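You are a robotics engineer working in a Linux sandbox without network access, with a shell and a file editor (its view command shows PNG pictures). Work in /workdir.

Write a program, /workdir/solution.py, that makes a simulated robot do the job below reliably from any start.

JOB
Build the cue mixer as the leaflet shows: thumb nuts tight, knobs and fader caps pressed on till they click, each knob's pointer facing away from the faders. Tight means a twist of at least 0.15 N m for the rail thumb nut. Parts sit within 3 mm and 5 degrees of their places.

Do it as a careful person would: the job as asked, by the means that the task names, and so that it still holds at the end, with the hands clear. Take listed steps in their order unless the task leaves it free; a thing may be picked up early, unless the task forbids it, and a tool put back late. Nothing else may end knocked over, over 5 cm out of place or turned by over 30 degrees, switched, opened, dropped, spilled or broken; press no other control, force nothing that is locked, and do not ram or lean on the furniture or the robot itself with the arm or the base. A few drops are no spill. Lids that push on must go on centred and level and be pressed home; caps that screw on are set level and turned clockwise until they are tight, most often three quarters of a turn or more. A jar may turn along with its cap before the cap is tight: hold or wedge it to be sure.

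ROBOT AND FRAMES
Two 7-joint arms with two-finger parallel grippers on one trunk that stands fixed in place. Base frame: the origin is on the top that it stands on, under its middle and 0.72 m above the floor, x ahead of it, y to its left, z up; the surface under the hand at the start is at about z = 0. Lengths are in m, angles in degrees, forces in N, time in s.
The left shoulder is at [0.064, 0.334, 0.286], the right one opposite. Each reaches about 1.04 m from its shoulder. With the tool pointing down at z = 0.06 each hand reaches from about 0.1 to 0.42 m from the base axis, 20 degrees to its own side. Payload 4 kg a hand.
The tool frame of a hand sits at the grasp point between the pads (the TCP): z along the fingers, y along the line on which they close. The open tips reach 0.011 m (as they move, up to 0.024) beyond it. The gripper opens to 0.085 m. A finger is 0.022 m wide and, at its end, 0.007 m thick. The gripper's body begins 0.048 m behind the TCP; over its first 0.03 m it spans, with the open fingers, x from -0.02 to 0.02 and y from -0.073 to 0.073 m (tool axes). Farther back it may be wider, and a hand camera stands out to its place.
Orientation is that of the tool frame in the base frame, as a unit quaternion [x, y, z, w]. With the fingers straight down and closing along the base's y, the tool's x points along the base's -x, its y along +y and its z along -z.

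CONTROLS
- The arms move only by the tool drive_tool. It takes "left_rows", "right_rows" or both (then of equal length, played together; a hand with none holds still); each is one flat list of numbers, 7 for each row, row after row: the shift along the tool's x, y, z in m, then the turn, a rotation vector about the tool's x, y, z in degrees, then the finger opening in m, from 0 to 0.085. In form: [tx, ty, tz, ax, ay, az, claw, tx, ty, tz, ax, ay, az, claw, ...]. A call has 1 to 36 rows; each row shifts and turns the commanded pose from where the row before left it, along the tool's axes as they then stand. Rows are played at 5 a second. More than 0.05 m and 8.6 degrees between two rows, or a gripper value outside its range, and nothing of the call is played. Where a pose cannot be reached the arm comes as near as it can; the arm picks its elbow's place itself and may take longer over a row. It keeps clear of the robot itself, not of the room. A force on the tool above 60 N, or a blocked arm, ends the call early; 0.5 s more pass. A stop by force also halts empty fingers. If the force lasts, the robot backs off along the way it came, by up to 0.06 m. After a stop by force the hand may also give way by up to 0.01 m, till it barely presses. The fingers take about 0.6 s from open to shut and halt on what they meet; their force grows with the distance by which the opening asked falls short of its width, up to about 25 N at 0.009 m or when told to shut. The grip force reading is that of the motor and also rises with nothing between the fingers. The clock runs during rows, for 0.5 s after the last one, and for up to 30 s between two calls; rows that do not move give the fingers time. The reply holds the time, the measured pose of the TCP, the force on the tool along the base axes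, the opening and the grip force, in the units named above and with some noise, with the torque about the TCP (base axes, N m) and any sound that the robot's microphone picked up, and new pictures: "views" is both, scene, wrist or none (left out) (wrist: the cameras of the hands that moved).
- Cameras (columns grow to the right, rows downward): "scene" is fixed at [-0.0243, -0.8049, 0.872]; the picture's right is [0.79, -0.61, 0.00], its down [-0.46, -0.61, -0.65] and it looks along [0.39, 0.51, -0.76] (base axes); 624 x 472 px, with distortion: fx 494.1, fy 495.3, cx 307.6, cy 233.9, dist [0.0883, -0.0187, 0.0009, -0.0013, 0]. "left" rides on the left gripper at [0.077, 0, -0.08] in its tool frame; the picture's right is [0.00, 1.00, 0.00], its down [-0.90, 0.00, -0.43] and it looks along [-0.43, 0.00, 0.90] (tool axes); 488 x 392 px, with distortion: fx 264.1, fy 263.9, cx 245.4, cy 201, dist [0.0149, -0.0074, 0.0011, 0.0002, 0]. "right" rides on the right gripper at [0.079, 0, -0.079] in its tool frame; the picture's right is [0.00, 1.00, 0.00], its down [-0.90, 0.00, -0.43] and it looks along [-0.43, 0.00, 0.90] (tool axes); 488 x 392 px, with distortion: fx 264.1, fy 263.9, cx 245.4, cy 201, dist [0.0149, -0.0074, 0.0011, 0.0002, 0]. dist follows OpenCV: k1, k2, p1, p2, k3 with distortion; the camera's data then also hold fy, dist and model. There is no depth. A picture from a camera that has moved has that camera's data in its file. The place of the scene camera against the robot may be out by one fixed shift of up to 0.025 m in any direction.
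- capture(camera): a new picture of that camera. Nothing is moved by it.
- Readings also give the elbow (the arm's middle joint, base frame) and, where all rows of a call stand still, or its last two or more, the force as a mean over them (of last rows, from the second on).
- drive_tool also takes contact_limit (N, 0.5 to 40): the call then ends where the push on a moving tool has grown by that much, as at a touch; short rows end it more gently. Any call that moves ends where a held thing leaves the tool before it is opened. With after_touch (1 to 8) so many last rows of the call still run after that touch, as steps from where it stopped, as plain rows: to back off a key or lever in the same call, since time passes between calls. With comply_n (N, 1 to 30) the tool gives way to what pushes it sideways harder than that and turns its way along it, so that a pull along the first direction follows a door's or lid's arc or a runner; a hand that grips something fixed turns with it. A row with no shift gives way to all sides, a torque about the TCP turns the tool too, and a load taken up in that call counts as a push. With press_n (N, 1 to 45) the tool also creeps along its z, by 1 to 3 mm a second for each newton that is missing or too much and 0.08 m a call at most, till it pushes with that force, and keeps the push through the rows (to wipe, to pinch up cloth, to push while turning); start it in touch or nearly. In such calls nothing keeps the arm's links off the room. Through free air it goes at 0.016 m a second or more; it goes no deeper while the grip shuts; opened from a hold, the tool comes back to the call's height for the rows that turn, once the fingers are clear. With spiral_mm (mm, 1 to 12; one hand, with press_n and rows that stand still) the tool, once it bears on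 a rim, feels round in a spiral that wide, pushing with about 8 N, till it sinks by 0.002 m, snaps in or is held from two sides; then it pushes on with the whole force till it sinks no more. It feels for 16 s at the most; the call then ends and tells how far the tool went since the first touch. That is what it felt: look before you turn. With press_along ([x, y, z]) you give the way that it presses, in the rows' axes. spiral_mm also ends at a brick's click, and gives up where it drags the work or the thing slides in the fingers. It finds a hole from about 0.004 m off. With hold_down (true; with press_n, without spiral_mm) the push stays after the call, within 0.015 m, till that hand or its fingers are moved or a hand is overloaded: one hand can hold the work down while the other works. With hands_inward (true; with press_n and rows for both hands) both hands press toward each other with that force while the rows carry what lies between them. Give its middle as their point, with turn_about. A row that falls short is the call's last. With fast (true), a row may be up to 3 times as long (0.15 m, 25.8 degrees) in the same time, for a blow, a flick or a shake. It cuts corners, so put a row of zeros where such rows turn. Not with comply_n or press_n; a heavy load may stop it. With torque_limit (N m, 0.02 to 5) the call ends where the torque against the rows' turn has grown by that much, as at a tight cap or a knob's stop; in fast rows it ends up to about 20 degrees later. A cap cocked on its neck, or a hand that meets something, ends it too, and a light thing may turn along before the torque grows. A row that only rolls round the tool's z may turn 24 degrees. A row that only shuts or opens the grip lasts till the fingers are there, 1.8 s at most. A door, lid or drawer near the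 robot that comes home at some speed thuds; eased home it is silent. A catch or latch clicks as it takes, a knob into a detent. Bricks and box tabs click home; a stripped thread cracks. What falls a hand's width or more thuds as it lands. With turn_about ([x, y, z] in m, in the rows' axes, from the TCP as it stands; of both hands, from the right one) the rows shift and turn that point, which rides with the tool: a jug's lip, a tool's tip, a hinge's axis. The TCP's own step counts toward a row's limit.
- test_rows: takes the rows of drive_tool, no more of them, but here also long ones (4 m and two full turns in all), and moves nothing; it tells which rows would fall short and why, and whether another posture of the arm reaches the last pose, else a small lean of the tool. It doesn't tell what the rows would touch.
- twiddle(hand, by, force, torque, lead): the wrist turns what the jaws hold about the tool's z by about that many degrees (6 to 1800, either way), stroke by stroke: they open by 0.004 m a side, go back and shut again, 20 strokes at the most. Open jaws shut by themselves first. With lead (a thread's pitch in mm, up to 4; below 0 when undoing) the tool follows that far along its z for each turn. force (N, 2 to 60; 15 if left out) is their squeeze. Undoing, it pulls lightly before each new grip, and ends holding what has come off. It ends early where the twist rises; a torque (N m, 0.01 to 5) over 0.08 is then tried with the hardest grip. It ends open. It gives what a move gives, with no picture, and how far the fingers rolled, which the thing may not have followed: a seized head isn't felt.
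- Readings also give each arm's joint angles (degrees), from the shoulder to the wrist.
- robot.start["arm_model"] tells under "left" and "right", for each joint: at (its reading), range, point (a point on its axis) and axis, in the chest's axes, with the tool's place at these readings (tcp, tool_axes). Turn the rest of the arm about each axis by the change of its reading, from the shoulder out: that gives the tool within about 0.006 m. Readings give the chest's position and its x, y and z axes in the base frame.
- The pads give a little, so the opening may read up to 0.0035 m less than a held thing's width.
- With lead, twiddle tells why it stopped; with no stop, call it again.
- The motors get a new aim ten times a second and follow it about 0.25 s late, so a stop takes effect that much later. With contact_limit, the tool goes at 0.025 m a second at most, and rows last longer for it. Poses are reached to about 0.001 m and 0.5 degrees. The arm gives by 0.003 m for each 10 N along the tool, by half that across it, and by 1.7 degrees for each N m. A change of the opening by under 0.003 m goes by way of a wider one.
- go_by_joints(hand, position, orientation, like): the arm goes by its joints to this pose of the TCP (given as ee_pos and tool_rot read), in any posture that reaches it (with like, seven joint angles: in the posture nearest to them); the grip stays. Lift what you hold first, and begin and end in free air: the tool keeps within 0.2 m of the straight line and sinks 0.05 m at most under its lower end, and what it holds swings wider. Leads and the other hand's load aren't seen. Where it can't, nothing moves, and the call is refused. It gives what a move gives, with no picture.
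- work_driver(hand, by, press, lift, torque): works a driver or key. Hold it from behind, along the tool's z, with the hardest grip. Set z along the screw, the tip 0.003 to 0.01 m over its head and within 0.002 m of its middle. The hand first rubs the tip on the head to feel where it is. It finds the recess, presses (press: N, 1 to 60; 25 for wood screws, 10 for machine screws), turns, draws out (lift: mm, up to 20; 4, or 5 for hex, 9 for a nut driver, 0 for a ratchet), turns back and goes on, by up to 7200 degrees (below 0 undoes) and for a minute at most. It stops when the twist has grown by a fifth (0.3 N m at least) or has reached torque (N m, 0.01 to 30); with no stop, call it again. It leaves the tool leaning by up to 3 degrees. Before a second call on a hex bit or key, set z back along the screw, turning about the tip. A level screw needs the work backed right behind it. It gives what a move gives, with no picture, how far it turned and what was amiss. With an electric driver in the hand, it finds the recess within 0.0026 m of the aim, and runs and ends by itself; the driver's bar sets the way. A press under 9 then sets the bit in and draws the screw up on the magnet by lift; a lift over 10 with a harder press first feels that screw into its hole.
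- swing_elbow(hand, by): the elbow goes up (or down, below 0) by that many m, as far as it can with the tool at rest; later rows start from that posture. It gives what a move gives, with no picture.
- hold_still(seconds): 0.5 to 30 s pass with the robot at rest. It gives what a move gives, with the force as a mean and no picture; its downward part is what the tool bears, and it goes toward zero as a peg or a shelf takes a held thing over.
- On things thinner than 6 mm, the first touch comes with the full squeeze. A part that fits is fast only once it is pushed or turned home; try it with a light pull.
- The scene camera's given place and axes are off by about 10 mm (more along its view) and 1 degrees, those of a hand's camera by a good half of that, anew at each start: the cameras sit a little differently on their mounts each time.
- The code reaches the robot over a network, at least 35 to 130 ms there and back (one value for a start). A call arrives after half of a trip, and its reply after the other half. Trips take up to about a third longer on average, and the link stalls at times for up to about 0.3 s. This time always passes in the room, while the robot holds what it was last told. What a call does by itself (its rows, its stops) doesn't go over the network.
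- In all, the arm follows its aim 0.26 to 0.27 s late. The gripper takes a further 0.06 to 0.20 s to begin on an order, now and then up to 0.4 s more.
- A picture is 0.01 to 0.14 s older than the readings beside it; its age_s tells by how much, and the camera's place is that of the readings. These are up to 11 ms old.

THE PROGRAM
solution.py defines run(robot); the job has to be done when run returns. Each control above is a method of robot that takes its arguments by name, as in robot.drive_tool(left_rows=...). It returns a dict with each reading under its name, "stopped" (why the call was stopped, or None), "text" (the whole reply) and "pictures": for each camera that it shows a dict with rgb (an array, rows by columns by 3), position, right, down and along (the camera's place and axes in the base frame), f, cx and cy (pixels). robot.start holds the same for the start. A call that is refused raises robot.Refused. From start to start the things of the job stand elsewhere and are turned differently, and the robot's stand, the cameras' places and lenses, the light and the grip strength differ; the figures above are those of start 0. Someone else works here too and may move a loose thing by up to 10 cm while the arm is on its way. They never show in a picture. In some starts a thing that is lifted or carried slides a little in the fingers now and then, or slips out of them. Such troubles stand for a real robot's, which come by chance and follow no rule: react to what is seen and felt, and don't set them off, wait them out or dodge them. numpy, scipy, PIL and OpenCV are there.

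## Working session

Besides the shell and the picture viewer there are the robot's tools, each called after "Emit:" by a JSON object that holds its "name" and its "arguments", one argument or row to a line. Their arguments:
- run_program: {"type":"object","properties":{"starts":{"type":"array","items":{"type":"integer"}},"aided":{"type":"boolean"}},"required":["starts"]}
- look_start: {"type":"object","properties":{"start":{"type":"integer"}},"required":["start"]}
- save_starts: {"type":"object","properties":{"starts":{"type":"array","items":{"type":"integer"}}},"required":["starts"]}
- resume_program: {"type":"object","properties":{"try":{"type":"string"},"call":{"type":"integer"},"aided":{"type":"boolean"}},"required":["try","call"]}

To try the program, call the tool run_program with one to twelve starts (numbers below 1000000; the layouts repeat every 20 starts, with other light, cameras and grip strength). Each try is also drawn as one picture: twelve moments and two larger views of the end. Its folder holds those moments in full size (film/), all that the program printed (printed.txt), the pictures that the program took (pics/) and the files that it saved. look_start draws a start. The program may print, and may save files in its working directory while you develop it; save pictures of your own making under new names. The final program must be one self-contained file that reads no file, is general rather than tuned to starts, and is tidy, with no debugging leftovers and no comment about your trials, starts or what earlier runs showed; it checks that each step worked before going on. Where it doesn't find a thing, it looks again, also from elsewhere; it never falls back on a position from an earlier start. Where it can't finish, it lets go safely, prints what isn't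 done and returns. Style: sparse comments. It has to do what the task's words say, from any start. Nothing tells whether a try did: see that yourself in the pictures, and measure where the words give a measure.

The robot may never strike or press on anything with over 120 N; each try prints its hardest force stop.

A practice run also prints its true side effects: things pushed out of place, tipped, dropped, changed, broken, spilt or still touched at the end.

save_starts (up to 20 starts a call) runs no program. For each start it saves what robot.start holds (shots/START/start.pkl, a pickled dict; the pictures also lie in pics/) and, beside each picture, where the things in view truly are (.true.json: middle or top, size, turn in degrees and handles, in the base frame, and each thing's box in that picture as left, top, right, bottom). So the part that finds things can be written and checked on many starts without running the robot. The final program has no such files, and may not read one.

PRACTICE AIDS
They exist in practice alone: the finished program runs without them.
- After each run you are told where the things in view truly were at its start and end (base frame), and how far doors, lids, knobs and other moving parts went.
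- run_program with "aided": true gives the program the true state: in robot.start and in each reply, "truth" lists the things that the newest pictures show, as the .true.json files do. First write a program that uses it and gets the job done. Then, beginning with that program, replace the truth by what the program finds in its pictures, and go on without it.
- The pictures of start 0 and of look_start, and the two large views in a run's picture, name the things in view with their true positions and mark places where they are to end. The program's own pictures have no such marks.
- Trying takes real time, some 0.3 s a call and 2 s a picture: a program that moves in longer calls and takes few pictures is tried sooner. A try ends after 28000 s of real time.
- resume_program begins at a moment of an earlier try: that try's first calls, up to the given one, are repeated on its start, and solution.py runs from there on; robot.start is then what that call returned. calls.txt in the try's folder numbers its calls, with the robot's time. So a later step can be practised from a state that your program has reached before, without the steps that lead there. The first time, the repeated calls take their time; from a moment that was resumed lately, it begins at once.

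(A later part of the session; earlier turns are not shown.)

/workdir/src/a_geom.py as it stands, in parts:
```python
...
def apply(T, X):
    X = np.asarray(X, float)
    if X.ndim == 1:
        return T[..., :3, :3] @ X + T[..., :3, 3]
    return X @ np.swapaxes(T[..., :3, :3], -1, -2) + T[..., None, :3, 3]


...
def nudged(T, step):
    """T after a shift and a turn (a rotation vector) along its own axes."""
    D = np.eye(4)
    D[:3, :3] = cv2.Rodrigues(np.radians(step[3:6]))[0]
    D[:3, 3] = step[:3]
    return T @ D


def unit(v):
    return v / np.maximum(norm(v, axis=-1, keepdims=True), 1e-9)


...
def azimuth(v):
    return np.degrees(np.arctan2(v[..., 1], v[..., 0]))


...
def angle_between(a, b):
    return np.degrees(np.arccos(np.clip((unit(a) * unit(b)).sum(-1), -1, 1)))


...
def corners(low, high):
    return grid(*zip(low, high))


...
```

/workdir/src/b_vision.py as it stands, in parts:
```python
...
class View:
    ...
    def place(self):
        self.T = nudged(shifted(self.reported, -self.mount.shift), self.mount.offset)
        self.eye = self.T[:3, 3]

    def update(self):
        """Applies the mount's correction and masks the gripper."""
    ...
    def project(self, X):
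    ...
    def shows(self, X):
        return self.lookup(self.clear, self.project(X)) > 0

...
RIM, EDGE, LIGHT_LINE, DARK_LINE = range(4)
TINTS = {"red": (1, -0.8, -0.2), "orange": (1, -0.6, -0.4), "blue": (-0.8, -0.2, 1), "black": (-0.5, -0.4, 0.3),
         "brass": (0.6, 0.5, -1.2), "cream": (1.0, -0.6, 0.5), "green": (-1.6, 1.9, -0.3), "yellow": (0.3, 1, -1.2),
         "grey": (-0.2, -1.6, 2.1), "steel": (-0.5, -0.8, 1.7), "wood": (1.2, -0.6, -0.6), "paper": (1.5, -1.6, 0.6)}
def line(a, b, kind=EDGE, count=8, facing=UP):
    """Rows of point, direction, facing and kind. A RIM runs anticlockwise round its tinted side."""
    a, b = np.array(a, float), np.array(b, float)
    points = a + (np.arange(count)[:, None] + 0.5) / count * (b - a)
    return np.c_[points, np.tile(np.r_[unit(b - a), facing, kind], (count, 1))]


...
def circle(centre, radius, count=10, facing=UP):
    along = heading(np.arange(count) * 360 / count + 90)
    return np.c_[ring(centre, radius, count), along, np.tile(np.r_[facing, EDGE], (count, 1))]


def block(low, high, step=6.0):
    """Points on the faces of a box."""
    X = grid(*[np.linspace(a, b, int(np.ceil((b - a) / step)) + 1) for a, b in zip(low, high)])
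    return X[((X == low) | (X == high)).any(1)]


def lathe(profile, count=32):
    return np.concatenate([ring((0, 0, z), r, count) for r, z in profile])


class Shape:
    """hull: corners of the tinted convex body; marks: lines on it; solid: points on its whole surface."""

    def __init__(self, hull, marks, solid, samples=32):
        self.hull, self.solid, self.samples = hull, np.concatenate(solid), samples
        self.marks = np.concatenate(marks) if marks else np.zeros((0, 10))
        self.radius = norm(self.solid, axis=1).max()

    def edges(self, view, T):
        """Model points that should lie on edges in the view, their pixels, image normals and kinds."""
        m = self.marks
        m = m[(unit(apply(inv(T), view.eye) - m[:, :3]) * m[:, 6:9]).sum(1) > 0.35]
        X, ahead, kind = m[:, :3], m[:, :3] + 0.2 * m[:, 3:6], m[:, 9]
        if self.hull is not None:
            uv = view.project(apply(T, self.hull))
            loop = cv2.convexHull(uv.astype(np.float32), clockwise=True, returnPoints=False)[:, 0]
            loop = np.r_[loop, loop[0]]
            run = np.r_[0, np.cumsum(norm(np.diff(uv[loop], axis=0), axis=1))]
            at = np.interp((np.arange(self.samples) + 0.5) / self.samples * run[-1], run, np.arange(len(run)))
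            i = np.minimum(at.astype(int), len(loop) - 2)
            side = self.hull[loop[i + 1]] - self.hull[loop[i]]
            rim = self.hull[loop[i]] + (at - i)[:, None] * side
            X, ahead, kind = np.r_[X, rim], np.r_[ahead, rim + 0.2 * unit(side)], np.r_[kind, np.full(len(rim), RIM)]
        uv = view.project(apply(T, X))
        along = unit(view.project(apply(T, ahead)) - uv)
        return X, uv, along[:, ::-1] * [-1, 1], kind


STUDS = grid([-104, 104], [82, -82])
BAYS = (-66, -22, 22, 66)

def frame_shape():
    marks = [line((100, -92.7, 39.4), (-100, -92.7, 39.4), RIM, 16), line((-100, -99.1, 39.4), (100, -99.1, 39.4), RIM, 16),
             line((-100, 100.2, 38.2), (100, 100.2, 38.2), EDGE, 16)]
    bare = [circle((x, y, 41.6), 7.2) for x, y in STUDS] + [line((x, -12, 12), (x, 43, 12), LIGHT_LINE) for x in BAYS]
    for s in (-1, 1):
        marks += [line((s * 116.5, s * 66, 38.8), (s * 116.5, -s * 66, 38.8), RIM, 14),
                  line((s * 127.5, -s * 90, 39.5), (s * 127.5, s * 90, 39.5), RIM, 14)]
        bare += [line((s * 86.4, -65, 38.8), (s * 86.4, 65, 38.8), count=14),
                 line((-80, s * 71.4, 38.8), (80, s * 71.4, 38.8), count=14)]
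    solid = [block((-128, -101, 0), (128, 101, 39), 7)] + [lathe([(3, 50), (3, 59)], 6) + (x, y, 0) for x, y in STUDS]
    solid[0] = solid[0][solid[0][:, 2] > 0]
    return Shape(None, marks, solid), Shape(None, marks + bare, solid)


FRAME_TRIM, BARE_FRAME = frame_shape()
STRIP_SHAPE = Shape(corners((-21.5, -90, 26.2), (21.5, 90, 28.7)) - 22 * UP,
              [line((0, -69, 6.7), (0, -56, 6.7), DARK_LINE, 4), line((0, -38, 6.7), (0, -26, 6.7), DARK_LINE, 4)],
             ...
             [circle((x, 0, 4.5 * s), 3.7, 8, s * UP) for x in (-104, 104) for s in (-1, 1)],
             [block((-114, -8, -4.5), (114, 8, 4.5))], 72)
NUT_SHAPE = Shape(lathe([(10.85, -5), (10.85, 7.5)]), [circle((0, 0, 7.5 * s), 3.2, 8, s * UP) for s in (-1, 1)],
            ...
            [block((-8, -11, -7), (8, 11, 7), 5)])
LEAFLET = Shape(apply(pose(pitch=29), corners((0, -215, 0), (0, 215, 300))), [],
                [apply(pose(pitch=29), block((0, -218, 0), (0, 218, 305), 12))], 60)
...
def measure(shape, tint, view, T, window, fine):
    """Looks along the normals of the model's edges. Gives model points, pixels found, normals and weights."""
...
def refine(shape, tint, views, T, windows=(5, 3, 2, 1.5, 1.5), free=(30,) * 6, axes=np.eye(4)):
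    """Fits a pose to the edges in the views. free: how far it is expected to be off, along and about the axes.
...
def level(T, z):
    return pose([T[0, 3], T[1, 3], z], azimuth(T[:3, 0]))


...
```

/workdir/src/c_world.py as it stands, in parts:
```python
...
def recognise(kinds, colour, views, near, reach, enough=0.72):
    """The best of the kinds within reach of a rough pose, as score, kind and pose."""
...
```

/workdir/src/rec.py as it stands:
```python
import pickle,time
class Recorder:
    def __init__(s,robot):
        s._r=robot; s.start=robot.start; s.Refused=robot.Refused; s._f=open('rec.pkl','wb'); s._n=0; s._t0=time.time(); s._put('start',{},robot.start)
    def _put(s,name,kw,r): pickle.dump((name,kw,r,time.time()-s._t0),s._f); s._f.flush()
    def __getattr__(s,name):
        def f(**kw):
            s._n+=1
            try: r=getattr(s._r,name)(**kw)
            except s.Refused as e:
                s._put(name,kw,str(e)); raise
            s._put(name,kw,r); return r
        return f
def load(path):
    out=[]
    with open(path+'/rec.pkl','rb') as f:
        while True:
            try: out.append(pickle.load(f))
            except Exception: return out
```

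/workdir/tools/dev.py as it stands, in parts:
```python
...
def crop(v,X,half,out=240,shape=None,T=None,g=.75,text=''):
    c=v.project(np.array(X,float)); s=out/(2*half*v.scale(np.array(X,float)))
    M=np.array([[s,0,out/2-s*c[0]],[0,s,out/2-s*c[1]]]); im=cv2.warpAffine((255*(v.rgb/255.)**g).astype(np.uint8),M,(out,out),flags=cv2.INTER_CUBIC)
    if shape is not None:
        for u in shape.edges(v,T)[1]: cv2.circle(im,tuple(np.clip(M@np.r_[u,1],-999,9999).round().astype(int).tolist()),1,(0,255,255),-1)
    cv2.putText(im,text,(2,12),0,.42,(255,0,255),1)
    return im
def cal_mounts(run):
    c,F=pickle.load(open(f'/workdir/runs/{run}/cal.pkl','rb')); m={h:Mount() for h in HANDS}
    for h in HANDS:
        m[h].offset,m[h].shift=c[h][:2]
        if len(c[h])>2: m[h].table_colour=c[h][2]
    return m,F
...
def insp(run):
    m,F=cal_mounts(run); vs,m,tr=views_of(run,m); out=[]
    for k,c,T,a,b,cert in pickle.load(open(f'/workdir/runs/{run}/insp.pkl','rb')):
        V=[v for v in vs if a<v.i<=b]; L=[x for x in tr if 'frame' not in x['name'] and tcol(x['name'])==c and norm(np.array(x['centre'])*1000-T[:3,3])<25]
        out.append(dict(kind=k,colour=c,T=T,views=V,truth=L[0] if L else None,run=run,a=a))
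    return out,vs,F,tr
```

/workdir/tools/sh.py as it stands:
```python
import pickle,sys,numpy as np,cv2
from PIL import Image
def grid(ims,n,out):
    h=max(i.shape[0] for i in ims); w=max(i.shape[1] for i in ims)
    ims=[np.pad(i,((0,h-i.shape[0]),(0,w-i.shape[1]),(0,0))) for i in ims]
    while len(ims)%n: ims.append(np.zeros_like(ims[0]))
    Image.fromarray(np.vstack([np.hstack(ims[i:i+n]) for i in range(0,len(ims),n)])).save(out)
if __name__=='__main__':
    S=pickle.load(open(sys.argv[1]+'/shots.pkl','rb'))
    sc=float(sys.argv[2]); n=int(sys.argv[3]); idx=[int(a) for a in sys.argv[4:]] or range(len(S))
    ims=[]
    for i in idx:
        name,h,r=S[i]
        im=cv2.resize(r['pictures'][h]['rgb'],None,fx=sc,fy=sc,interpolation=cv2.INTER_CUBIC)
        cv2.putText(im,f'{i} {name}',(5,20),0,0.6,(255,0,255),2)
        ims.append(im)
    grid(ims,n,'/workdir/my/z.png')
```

View /workdir/my/z.png

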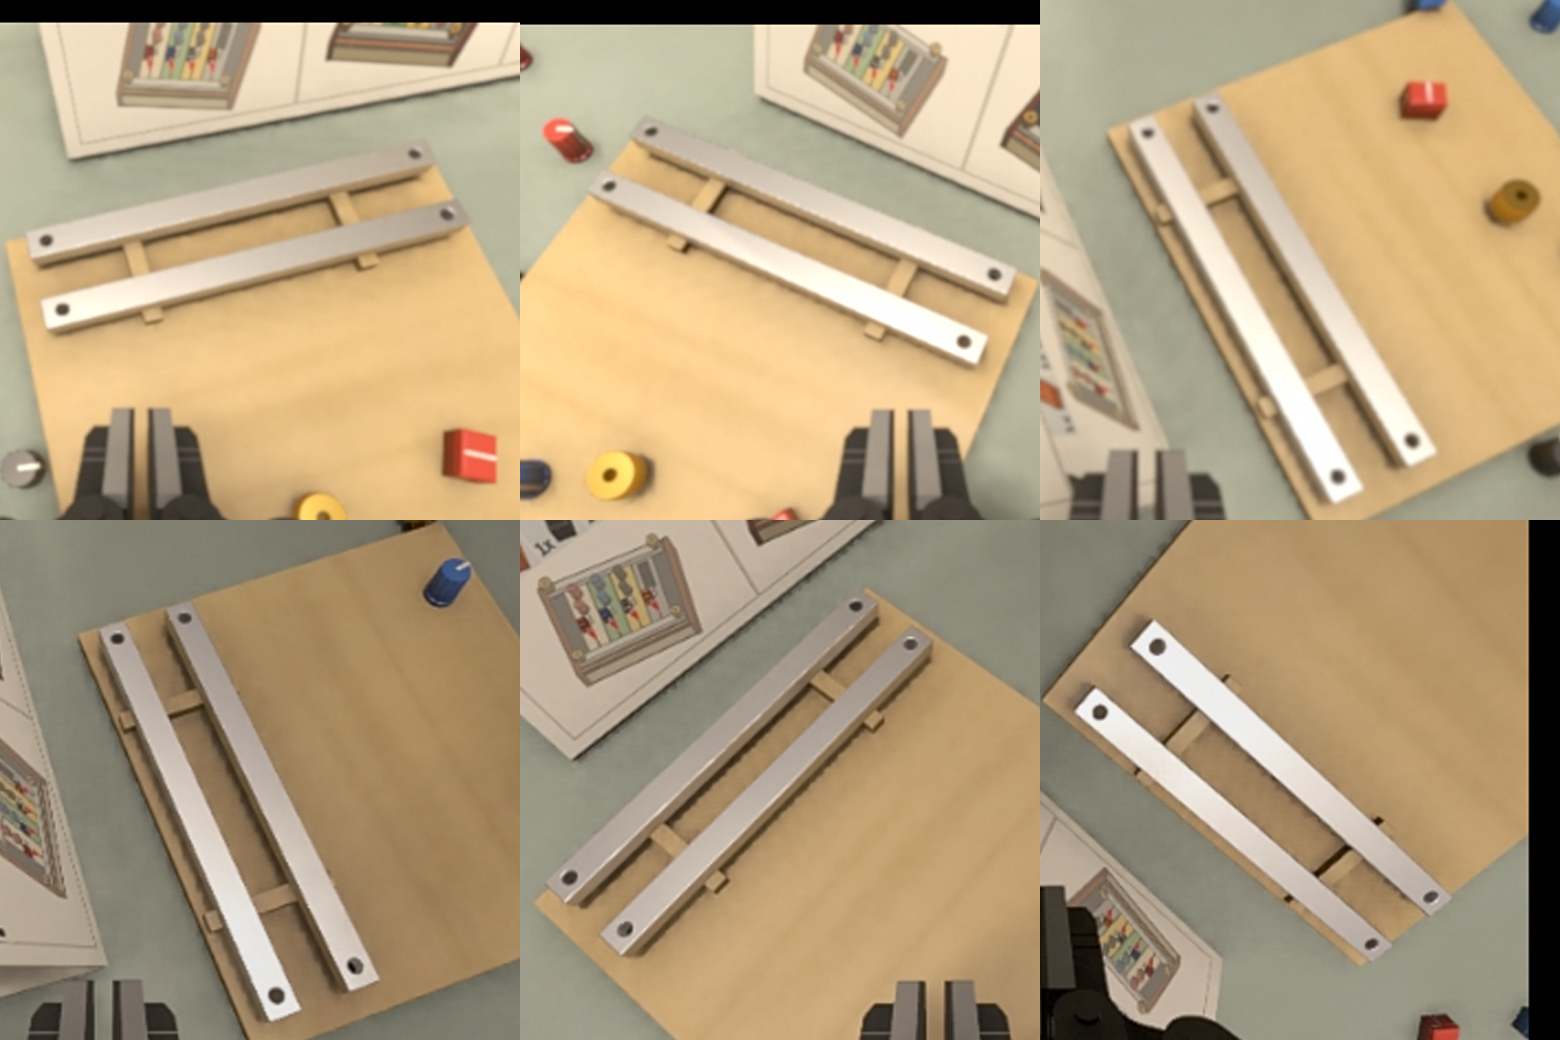

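```bash
cd /workdir; cat > /tmp/a1.py <<'E'
import sys; sys.path.insert(0,'/workdir/tools')
from dev import *
ims=[]
for s in (41,43):
    I,vs,F,tr=insp(f'017_start{s}')
    cl=[v for v in vs if v.i<=I[0]['a']][16:]
    print(len(cl),[v.hand[0] for v in cl],F[:3,3],azimuth(F[:3,0]),[x for x in tr if 'frame' in x['name']])
    ims+=[crop(v,F[:3,3]+38*UP,165,780,g=.6) for v in cl[1:2]]
    for d in [d for d in I if d['kind']=='strip']: print(d['truth'])
    d=[d for d in I if d['colour']=='grey'][0]
    ims+=[crop(v,d['T'][:3,3],125,780) for v in d['views'][:1]]
mont(ims,2,'/workdir/my/z.png')
E
python3 /tmp/a1.py
```

```text
10 ['r', 'r', 'r', 'r', 'r', 'l', 'l', 'l', 'l', 'l'] [ 352.18 -207.01    0.  ] -42.099263556334236 [{'name': 'mixer frame', 'centre': [0.352, -0.207, 0.03], 'size': [0.256, 0.204, 0.059], 'yaw': -42.0, 'tilt': 0, 'foot_top_z': [0.0, 0.059]}]
{'name': 'drum strip', 'centre': [0.256, -0.016, 0.031], 'size': [0.043, 0.18, 0.044], 'yaw': -45.0, 'tilt': 0, 'foot_top_z': [0.009, 0.053]}
{'name': 'vocal strip', 'centre': [0.208, 0.033, 0.031], 'size': [0.043, 0.18, 0.044], 'yaw': -45.0, 'tilt': 0, 'foot_top_z': [0.009, 0.053]}
{'name': 'master strip', 'centre': [0.16, 0.081, 0.031], 'size': [0.043, 0.18, 0.044], 'yaw': -45.0, 'tilt': 0, 'foot_top_z': [0.009, 0.053]}
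{'name': 'guitar strip', 'centre': [0.04, 0.177, 0.027], 'size': [0.043, 0.18, 0.044], 'yaw': -114.0, 'tilt': 4, 'foot_top_z': [-0.002, 0.056]}
10 ['r', 'r', 'r', 'r', 'r', 'l', 'l', 'l', 'l', 'l'] [211.65 -21.33   0.  ] -5.507753296009514 [{'name': 'mixer frame', 'centre': [0.212, -0.022, 0.03], 'size': [0.256, 0.204, 0.059], 'yaw': -5.0, 'tilt': 0, 'foot_top_z': [0.0, 0.059]}]
{'name': 'drum strip', 'centre': [0.37, 0.208, 0.031], 'size': [0.043, 0.18, 0.044], 'yaw': -90.0, 'tilt': 0, 'foot_top_z': [0.009, 0.053]}
{'name': 'vocal strip', 'centre': [0.37, 0.276, 0.031], 'size': [0.043, 0.18, 0.044], 'yaw': -90.0, 'tilt': 0, 'foot_top_z': [0.009, 0.053]}
{'name': 'master strip', 'centre': [0.37, 0.344, 0.031], 'size': [0.043, 0.18, 0.044], 'yaw': -90.0, 'tilt': 0, 'foot_top_z': [0.009, 0.053]}
{'name': 'guitar strip', 'centre': [0.324, 0.474, 0.028], 'size': [0.043, 0.18, 0.044], 'yaw': -123.0, 'tilt': 7, 'foot_top_z': [-0.002, 0.058]}
```

View /workdir/my/z.png

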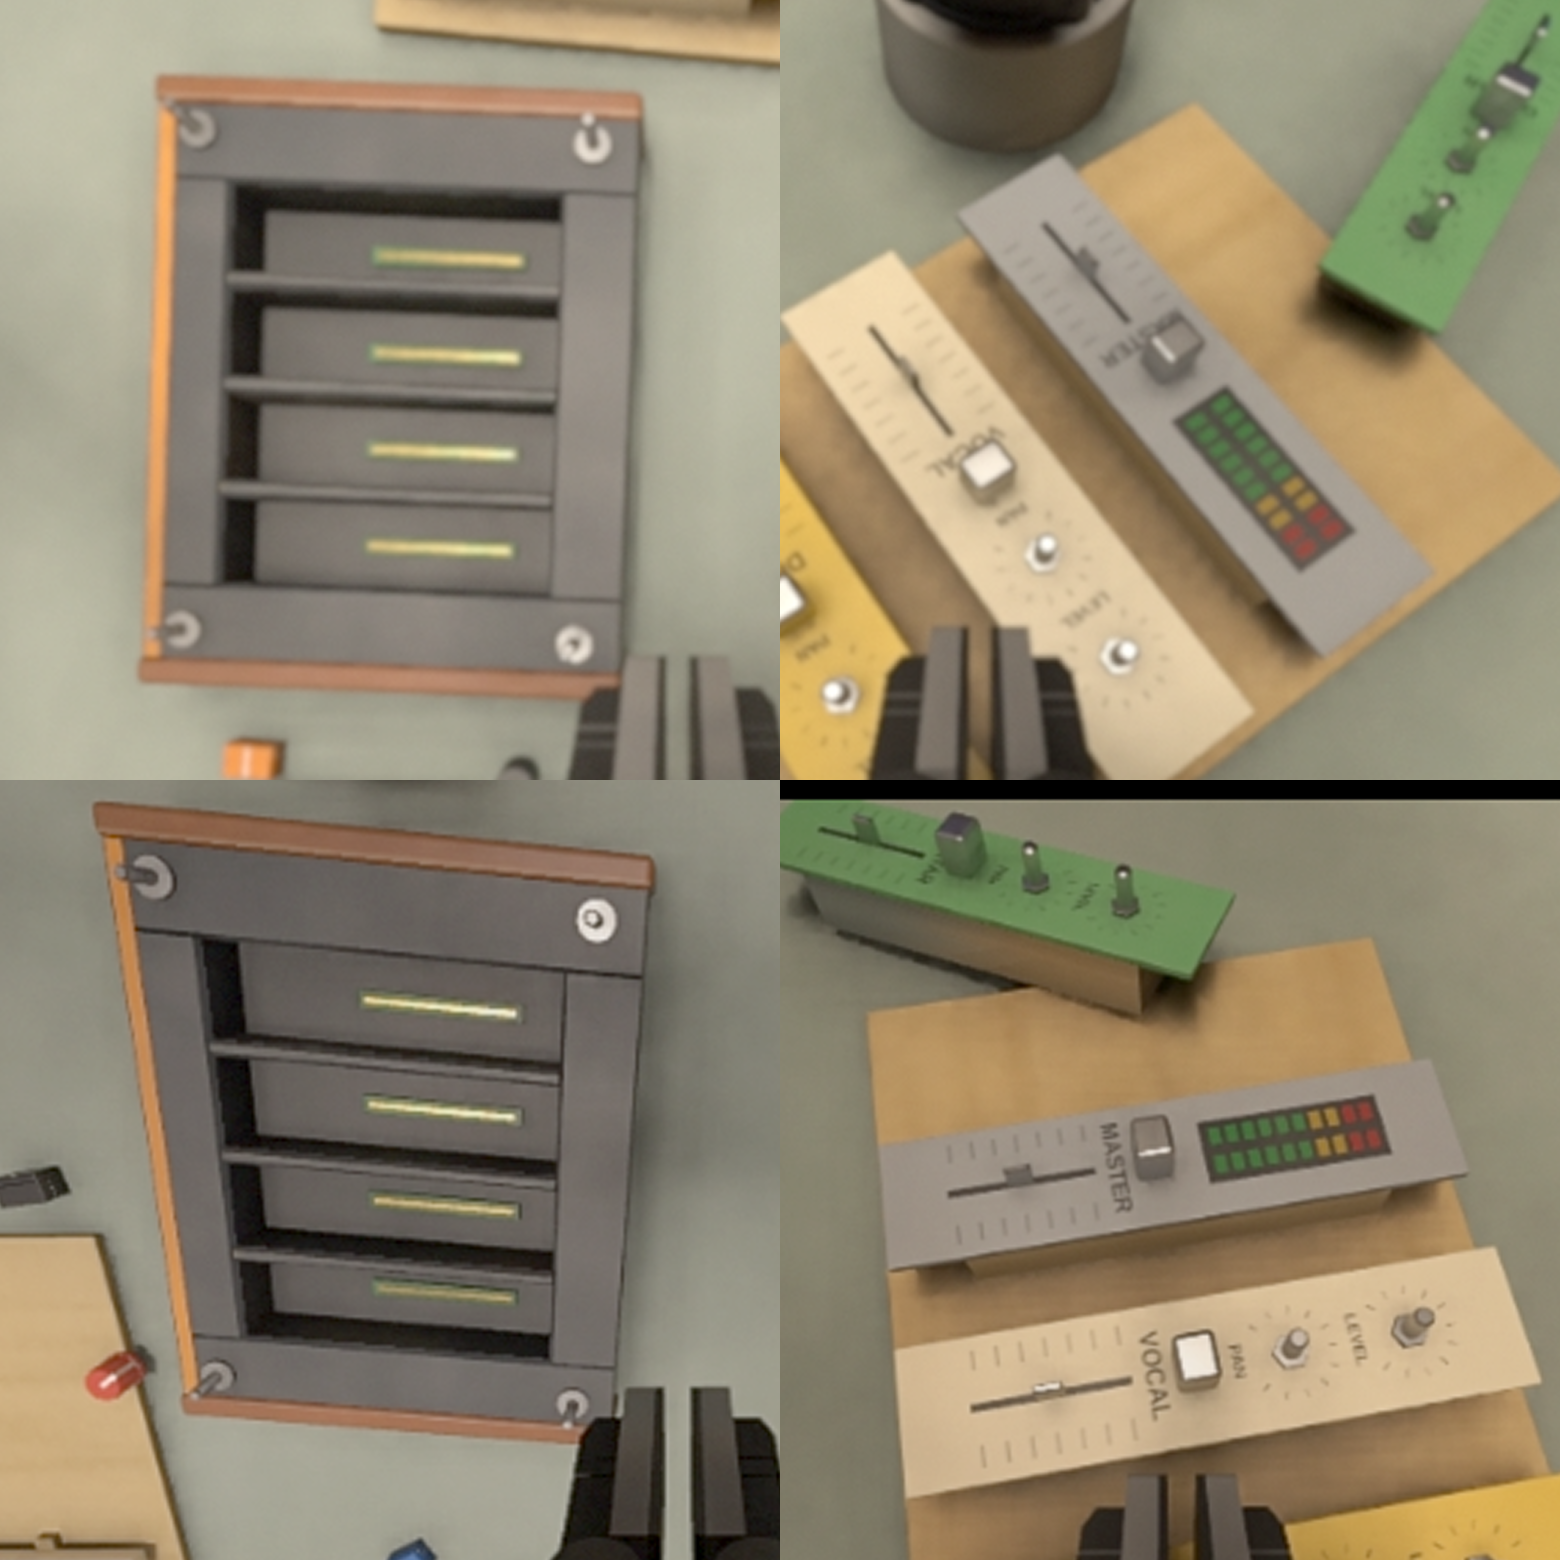

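```bash
cd /workdir; python3 - <<'E'
s=open('src/b_vision.py').read()
s=s.replace('''    """hull: corners of the tinted convex body; marks: lines on it; solid: points on its whole surface."""

    def __init__(self, hull, marks, solid, samples=32):
        self.hull, self.solid, self.samples = hull, np.concatenate(solid), samples
''','''    """hull: corners of the tinted convex body; marks: lines on it; solid: points on its whole surface.

    Of a shiny box only the upper face shows the tint, as its sides mirror the ground."""

    def __init__(self, hull, marks, solid, samples=32, shiny=False):
        self.hull, self.solid, self.samples, self.shiny = hull, np.concatenate(solid), samples, shiny
''')
s=s.replace('''            uv = view.project(apply(T, self.hull))
            loop''','''            hull = self.hull[np.argsort(np.sign(self.hull) @ T[2, :3])[4:]] if self.shiny else self.hull
            uv = view.project(apply(T, hull))
            loop''')
s=s.replace('''            side = self.hull[loop[i + 1]] - self.hull[loop[i]]
            rim = self.hull[loop[i]] +''','''            side = hull[loop[i + 1]] - hull[loop[i]]
            rim = hull[loop[i]] +''')
s=s.replace("[block((-114, -8, -4.5), (114, 8, 4.5))], 72)","[block((-114, -8, -4.5), (114, 8, 4.5))], 72, shiny=True)")
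s=s.replace("corners((-21.5, -90, 26.2), (21.5, 90, 28.7)) - 22 * UP","corners((-21.5, -90, 5.7), (21.5, 90, 6.7))")
open('src/b_vision.py','w').write(s)
E
cat > tools/joint.py <<'E'
import sys; sys.path.insert(0,'/workdir/tools')
from dev import *
runs=sys.argv[1:]
KN={k.name:k for k in (STRIP,RAIL,NUT,KNOB,CAP)}
D=[]
for run in runs:
    I,vs,F,tr=insp(run); objs=[dict(kind=FRAME,colour='wood',T=F,views=[v for v in vs if v.i<=I[0]['a'] and v.shows(apply(F,FRAME_TRIM.marks[:,:3])).mean()>.55],truth=[x for x in tr if 'frame' in x['name']][0])]
    for d in I:
        kinds=[KN[d['kind']]] if d['kind'] else SMALL_KINDS[d['colour']]
        if len(d['views'])<2: continue
        sc,k,T=recognise(kinds,d['colour'],d['views'],d['T'],20 if d['kind'] else 12)
        if sc<.5 or angle_between(T[:3,2],UP)>(3 if k is STRIP else 8): continue
        z0={STRIP:22,RAIL:11.5,NUT:7.5,KNOB:9,CAP:7}[k]; z=z0+9*(T[2,3]>z0+4.5)
        if abs(z-T[2,3])>2: continue
        objs.append(dict(kind=k,colour=d['colour'],T=level(T,z),views=d['views'],truth=d['truth']))
    D.append((run,objs,{v.hand:v.mount for v in vs}))
def geo(kind,X):
    x,y,z=X.T; ex,ey,ez=np.eye(3); G={}; c=lambda m,v:m[:,None]*v
    if kind is FRAME:
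        near=STUDS[norm(X[:,None,:2]-STUDS,axis=2).argmin(1)]; rad=np.c_[X[:,:2]-near,0*x]; col=norm(rad,axis=1)<8
        G['collar r']=c(col,unit(rad)); G['collar z']=c(col,ez); G['gold z']=c(z<20,ez)
        G['gold x']=c(z<20,c(x/66,ex))
        for n,m,v in (('stripe in',(abs(y+93)<2),ey),('stripe out',y<-97,ey),('back',y>98,ey),('wood in',abs(abs(x)-116.5)<2,c(np.sign(x),ex)),('wood out',abs(x)>125,c(np.sign(x),ex)),
                      ('bay x',(abs(abs(x)-86.4)<2)&(abs(y)<66),c(np.sign(x),ex)),('seam',(abs(abs(x)-86.4)<2)&(abs(y)>73)&(abs(y)<90),c(np.sign(x),ex)),('bay y',(abs(abs(y)-71.4)<1.5),c(np.sign(y),ey))):
            G[n]=c(m&~col,v); G[n+' z']=c(m&~col,ez)
    elif kind is STRIP:
        ln=(abs(x)<.01)&(abs(y)<80); lo,hi=kind.shape.hull[:,2].min(),kind.shape.hull[:,2].max(); u=(z-lo)/(hi-lo)
        G={'w':c(abs(x)>20.9,c(np.sign(x),ex)),'l':c(abs(y)>89,c(np.sign(y),ey)),'top':c(u*~ln,ez),'bot':c((1-u)*~ln,ez),'line z':c(ln,ez)}
    elif kind is RAIL:
        rad=np.c_[x-104*np.sign(x),y,0*x]; h=norm(rad,axis=1)<5
        G={'w':c(abs(y)>7,c(np.sign(y),ey)),'l':c(abs(x)>113,c(np.sign(x),ex)),'top':c(~h,ez),'hole z':c(h,ez),'hole r':c(h,unit(rad)),'hole x':c(h,c(np.sign(x),ex))}
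    else:
        lo,hi=kind.shape.hull[:,2].min(),kind.shape.hull[:,2].max(); u=(z-lo)/(hi-lo); rad=X*[1,1,0]; h=norm(rad,axis=1)<6
        G={'top':c(u*~h,ez),'bot':c((1-u)*~h,ez),'mark z':c(h,ez)}
        if kind is CAP:
            for n,w in (('top',u),('bot',1-u)): G['x '+n]=c(w*~h*x/8,ex); G['y '+n]=c(w*~h*y/11,ey)
        else: G.update({'r top':c(u*~h,unit(rad)),'r bot':c((1-u)*~h,unit(rad)),'hole r':c(h,unit(rad))})
    return {kind.name+' '+k:v for k,v in G.items()}
names=[n for k in (FRAME,STRIP,RAIL,NUT,KNOB,CAP) for n in geo(k,np.ones((1,3)))]; ng=len(names); g=np.zeros(ng)
old={run:{h:m.offset.copy() for h,m in M.items()} for run,_,M in D}
N=ng+sum(12+3*len(o) for _,o,_ in D)
for run,objs,M in D:
    for o in objs:
        T=o['T'] if o['kind'] is FRAME else refine(o['kind'].shape,TINTS[o['colour']],o['views'],o['T'],(3,2,1.5))[0]
        o['m']=[measure(o['kind'].shape,TINTS[o['colour']],v,T,1.5,True) for v in o['views']]
for it in range(6):
    H=np.eye(N)*1e-2; b=np.zeros(N); k=ng; st={}
    for run,objs,M in D:
        k0=k; k+=12
        for o in objs:
            for v,(X,uv,n,w) in zip(o['views'],o['m']):
                if not len(X): continue
                G=geo(o['kind'],X); X=X+sum(g[names.index(a)]*d for a,d in G.items())
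                f=lambda T,X:((v.project(apply(T,X))-uv)*n).sum(1)
                v.place(); r=f(o['T'],X); J=[];idx=[]
                for a,d in G.items(): J.append((f(o['T'],X+.01*d)-r)/.01); idx.append(names.index(a)); st.setdefault(a,[]).extend(r[(norm(d,axis=1)>.5)&(w>.5)])
                for j,a in enumerate((0,1,5)): J.append((f(nudged(o['T'],.01*np.eye(6)[a]),X)-r)/.01*(a!=5 or not o['kind'].round)); idx.append(k+j)
                for j in range(6):
                    keep=v.mount.offset; v.mount.offset=keep+.01*np.eye(6)[j]; v.place(); J.append((f(o['T'],X)-r)/.01); v.mount.offset=keep; idx.append(k0+6*(v.hand=='right')+j)
                J=np.array(J); ww=w/(1+(r/(.25 if it>1 else .6))**2); H[np.ix_(idx,idx)]+=(J*ww)@J.T; b[idx]+=(J*ww)@r
            k+=3
    s=-np.linalg.solve(H,b); g+=s[:ng]; k=ng
    for run,objs,M in D:
        for i,h in enumerate(HANDS): M[h].offset=M[h].offset+s[k+6*i:k+6*i+6]
        k+=12
        for o in objs: o['T']=nudged(o['T'],np.r_[s[k:k+2],0,0,0,s[k+2]]); k+=3
sd=.25*np.sqrt(np.diag(np.linalg.inv(H)))
for a,x,e in zip(names,g,sd):
    if e<1: print(f'{a:22s} {x:6.2f} +-{e:.2f}  rms {1.48*np.median(np.abs(st[a])):.2f} n {len(st[a])}')
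for run,objs,M in D:
    for h in HANDS: print(run,h,M[h].offset,'change',M[h].offset-old[run][h])
    E=np.array([o['T'][:2,3]-np.array(o['truth']['centre'][:2])*1000 for o in objs if o['truth']]); print(' frame',objs[0]['T'][:2,3],azimuth(objs[0]['T'][:3,0]).round(2),'err mean',E.mean(0),'sd',E.std(0),'max',abs(E).max().round(2))
    pickle.dump(({h:(m.offset,m.shift,m.table_colour) for h,m in M.items()},objs[0]['T']),open(f'/workdir/runs/{run}/cal_joint.pkl','wb'))
E
time python3 tools/joint.py 017_start4{1,2,3,4}
```

```text
frame collar r           0.06 +-0.01  rms 0.23 n 2327
frame collar z          -0.28 +-0.03  rms 0.23 n 2327
frame gold z            -0.07 +-0.03  rms 0.13 n 2079
frame gold x            -0.02 +-0.01  rms 0.15 n 1026
frame stripe in         -0.05 +-0.02  rms 0.21 n 1056
frame stripe in z       -0.78 +-0.04  rms 0.21 n 1056
frame stripe out         0.15 +-0.02  rms 0.31 n 1029
frame stripe out z      -0.78 +-0.04  rms 0.31 n 1029
frame back              -0.16 +-0.02  rms 0.20 n 903
frame back z            -0.41 +-0.04  rms 0.20 n 903
frame wood in            1.05 +-0.01  rms 0.24 n 1727
frame wood in z         -0.46 +-0.03  rms 0.24 n 1727
frame wood out           0.49 +-0.02  rms 0.30 n 1709
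frame wood out z        -1.22 +-0.03  rms 0.30 n 1709
frame bay x              0.17 +-0.01  rms 0.25 n 1805
frame bay x z           -1.13 +-0.03  rms 0.25 n 1805
frame bay y             -0.05 +-0.01  rms 0.32 n 2071
frame bay y z           -0.81 +-0.03  rms 0.32 n 2071
strip w                 -0.18 +-0.02  rms 0.22 n 1966
strip l                 -0.14 +-0.02  rms 0.27 n 480
strip top                0.38 +-0.03  rms 0.20 n 1368
strip bot                0.45 +-0.05  rms 0.27 n 1049
strip line z             0.56 +-0.03  rms 0.13 n 304
rail w                  -0.18 +-0.01  rms 0.23 n 1548
rail l                  -0.32 +-0.03  rms 0.31 n 107
rail top                -0.58 +-0.02  rms 0.23 n 1635
rail hole z             -0.21 +-0.04  rms 0.32 n 384
rail hole r             -0.24 +-0.02  rms 0.32 n 384
rail hole x              0.05 +-0.03  rms 0.32 n 384
thumb nut top           -0.72 +-0.04  rms 0.49 n 656
thumb nut bot           -1.40 +-0.07  rms 0.74 n 433
thumb nut mark z         0.25 +-0.03  rms 0.31 n 265
thumb nut r top          0.13 +-0.02  rms 0.49 n 656
thumb nut r bot          0.11 +-0.02  rms 0.74 n 433
thumb nut hole r         0.03 +-0.01  rms 0.31 n 265
knob top                -0.35 +-0.04  rms 0.35 n 974
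knob bot                 0.13 +-0.04  rms 0.31 n 1106
knob r top               0.42 +-0.01  rms 0.35 n 974
knob r bot               0.12 +-0.01  rms 0.31 n 1106
fader cap top           -0.91 +-0.04  rms 0.21 n 330
fader cap bot            0.35 +-0.06  rms 0.20 n 255
fader cap mark z         0.47 +-0.04  rms 0.15 n 128
fader cap x top         -0.09 +-0.02  rms 0.21 n 271
fader cap y top         -0.13 +-0.02  rms 0.19 n 254
fader cap x bot         -0.15 +-0.02  rms 0.19 n 217
fader cap y bot         -0.13 +-0.03  rms 0.18 n 194
017_start41 left [ 0.97  0.95 -4.28  0.04 -0.3   0.06] change [ 0.08  0.14  0.73  0.01 -0.02 -0.  ]
017_start41 right [-0.3   0.89 -5.93 -0.39  0.08 -0.18] change [ 0.25  0.49  1.06  0.08 -0.05  0.04]
 frame [ 352.2  -207.01] -42.11 err mean [ 0.13 -0.05] sd [0.3  0.34] max 0.69
017_start42 left [-6.33 -1.05 -1.74 -0.06 -0.08  0.14] change [-0.04  0.26  0.66  0.02  0.01  0.01]
017_start42 right [ 0.37 -5.1   2.47 -0.32  0.56 -0.21] change [-0.68 -0.39  0.36 -0.07  0.08  0.04]
 frame [ 309.97 -336.73] -0.39 err mean [ 0.17 -0.33] sd [0.21 0.24] max 0.81
017_start43 left [-3.18 -4.7   1.64  0.09  0.08  0.33] change [-0.14  0.06  0.31 -0.03  0.02 -0.02]
017_start43 right [  0.51  -4.13 -16.59  -0.35  -0.39   0.29] change [ 0.18  0.62  0.54  0.08 -0.01  0.02]
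 frame [211.84 -21.27] -5.51 err mean [0.03 0.24] sd [0.19 0.24] max 0.73
017_start44 left [ 3.27 -1.93  9.41 -0.51  0.36 -0.63] change [-0.14  0.03  0.62 -0.01  0.01  0.  ]
017_start44 right [ 0.55  5.42  2.61  0.03 -0.07  0.22] change [-0.06  0.51  0.66  0.05  0.01 -0.05]
 frame [310.1  311.99] -86.9 err mean [ 0.11 -0.1 ] sd [0.23 0.23] max 0.67
real	0m37.641s
user	0m37.392s
sys	0m0.409s
```

```bash
cd /workdir; python3 - <<'E'
s=open('src/b_vision.py').read()
a=s.index('def frame_shape():'); b=s.index('LEAFLET = ')
s=s[:a]+'''def frame_shapes():
    """The frame by the marks that stay in view all through the job, and by all that it shows while it is empty."""
    trim = [line((100, -92.75, 38.6), (-100, -92.75, 38.6), RIM, 20), line((-100, -98.95, 38.6), (100, -98.95, 38.6), RIM, 20),
            line((-100, 100.05, 37.8), (100, 100.05, 37.8), EDGE, 16)]
    bare = [circle((x, y, 41.3), 7.25) for x, y in STUDS] + [line((x, -12, 12), (x, 43, 12), LIGHT_LINE) for x in BAYS]
    for s in (-1, 1):
        trim += [line((s * 117.55, s * 66, 38.3), (s * 117.55, -s * 66, 38.3), RIM, 16),
                 line((s * 128, -s * 90, 38.3), (s * 128, s * 90, 38.3), RIM, 16)]
        bare += [line((s * 86.55, -65, 37.7), (s * 86.55, 65, 37.7), count=14),
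                 line((-80, s * 71.35, 38), (80, s * 71.35, 38), count=14)]
    body = block((-128, -101, 3), (128, 101, 39), 7)
    solid = [body[body[:, 2] > 3]] + [lathe([(3, 50), (3, 59)], 6) + (x, y, 0) for x, y in STUDS]
    return Shape(None, trim, solid), Shape(None, trim + bare, solid)


FRAME_TRIM, BARE_FRAME = frame_shapes()
STRIP_SHAPE = Shape(corners((-21.3, -89.85, 6.15), (21.3, 89.85, 7.1)),
                    [line((0, -69, 7.2), (0, -56, 7.2), DARK_LINE, 4), line((0, -38, 7.2), (0, -26, 7.2), DARK_LINE, 4)],
                    [block((-21.5, -90, 5), (21.5, 90, 7.1)), block((-18, -70, -22), (18, 70, 4), 9),
                     block((-7, -12, 7), (7, 0, 21.5), 5), block((-4, -48, 7), (4, -46, 16)),
                     block((-3, 19, 7), (3, 25, 20.5)), block((-3, 54, 7), (3, 60, 20.5))], 64)
RAIL_SHAPE = Shape(corners((-113.7, -7.8, -3.9), (113.7, 7.8, 3.9)),
                   [circle((x, 0, 4.3 * s), 3.45, 8, s * UP) for x in (-104, 104) for s in (-1, 1)],
                   [block((-114, -8, -4.5), (114, 8, 4.5))], 72, shiny=True)
NUT_SHAPE = Shape(lathe([(11, -6.4), (11, 6.8)]), [circle((0, 0, 7.6 * s), 3.2, 8, s * UP) for s in (-1, 1)],
                  [lathe([(8, -7.5), (10.85, -5), (10.85, 1), (10.85, 7.5), (4, 7.5)], 16)])
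KNOB_SHAPE = Shape(lathe([(9.3, -8.9), (9.3, -6), (8.4, 8.65)]), [], [lathe([(9.2, -9), (9.2, 0), (9.2, 9), (3, 9)], 16)])
CAP_SHAPE = Shape(corners((-7.9, -10.9, -6.65), (7.9, 10.9, 6.1)), [line((-6, 0, 7.4), (6, 0, 7.4), LIGHT_LINE)],
                  [block((-8, -11, -7), (8, 11, 7), 5)])
'''+s[b:]
open('src/b_vision.py','w').write(s)
s=open('tools/dev.py').read()
s=s.replace("c,F=pickle.load(open(f'/workdir/runs/{run}/cal.pkl','rb'))","c,F=pickle.load(open((glob.glob(f'/workdir/runs/{run}/cal_joint.pkl')+[f'/workdir/runs/{run}/cal.pkl'])[0],'rb'))")
s+="KN={k.name:k for k in (STRIP,RAIL,NUT,KNOB,CAP)}\n"
open('tools/dev.py','w').write(s)
E
cat > /tmp/a2.py <<'E'
import sys; sys.path.insert(0,'/workdir/tools')
from dev import *
ims=[]
for s in (41,43,44):
    I,vs,F,tr=insp(f'017_start{s}')
    for d in I:
        if d['colour']!='brass' or not d['truth']: continue
        sc,k,T=recognise([NUT],'brass',d['views'],d['T'],12); x=d['truth']
        print(round(sc,2),T[:3,3]-1000*np.array(x['centre']),angle_between(T[:3,2],UP).round(),x['tilt'],x['foot_top_z'])
        for v in d['views']: ims.append(crop(v,T[:3,3],20,250,NUT_SHAPE,T,text=f"{x['tilt']} {angle_between(T[:3,2],UP):.0f}"))
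mont(ims,6,'/workdir/my/z.png')
E
python3 /tmp/a2.py
```

```text
0.73 [ 0.49 -0.32 -0.51] 2.0 0 [0.0, 0.015]
0.7 [ 0.17 -0.29 -0.57] 2.0 0 [0.0, 0.015]
0.42 [-1.95 -1.75 -0.21] 23.0 51 [-0.004, 0.025]
0.76 [ 0.   -0.07 -0.43] 2.0 0 [0.009, 0.024]
0.73 [ 0.24  0.01 -0.71] 2.0 0 [0.0, 0.015]
0.63 [ 0.33  0.24 -0.45] 41.0 46 [-0.004, 0.025]
0.76 [ 0.28 -0.03 -0.78] 1.0 0 [0.0, 0.015]
0.73 [ 0.42  0.2  -0.46] 1.0 0 [0.0, 0.015]
0.63 [-0.27 -0.43 -0.73] 1.0 0 [0.0, 0.015]
0.78 [ 0.22 -0.55 -0.97] 2.0 0 [0.0, 0.015]
0.74 [ 0.17 -0.04 -0.47] 1.0 0 [0.0, 0.015]
0.59 [ 0.7   0.58 -0.32] 94.0 90 [-0.002, 0.024]
```

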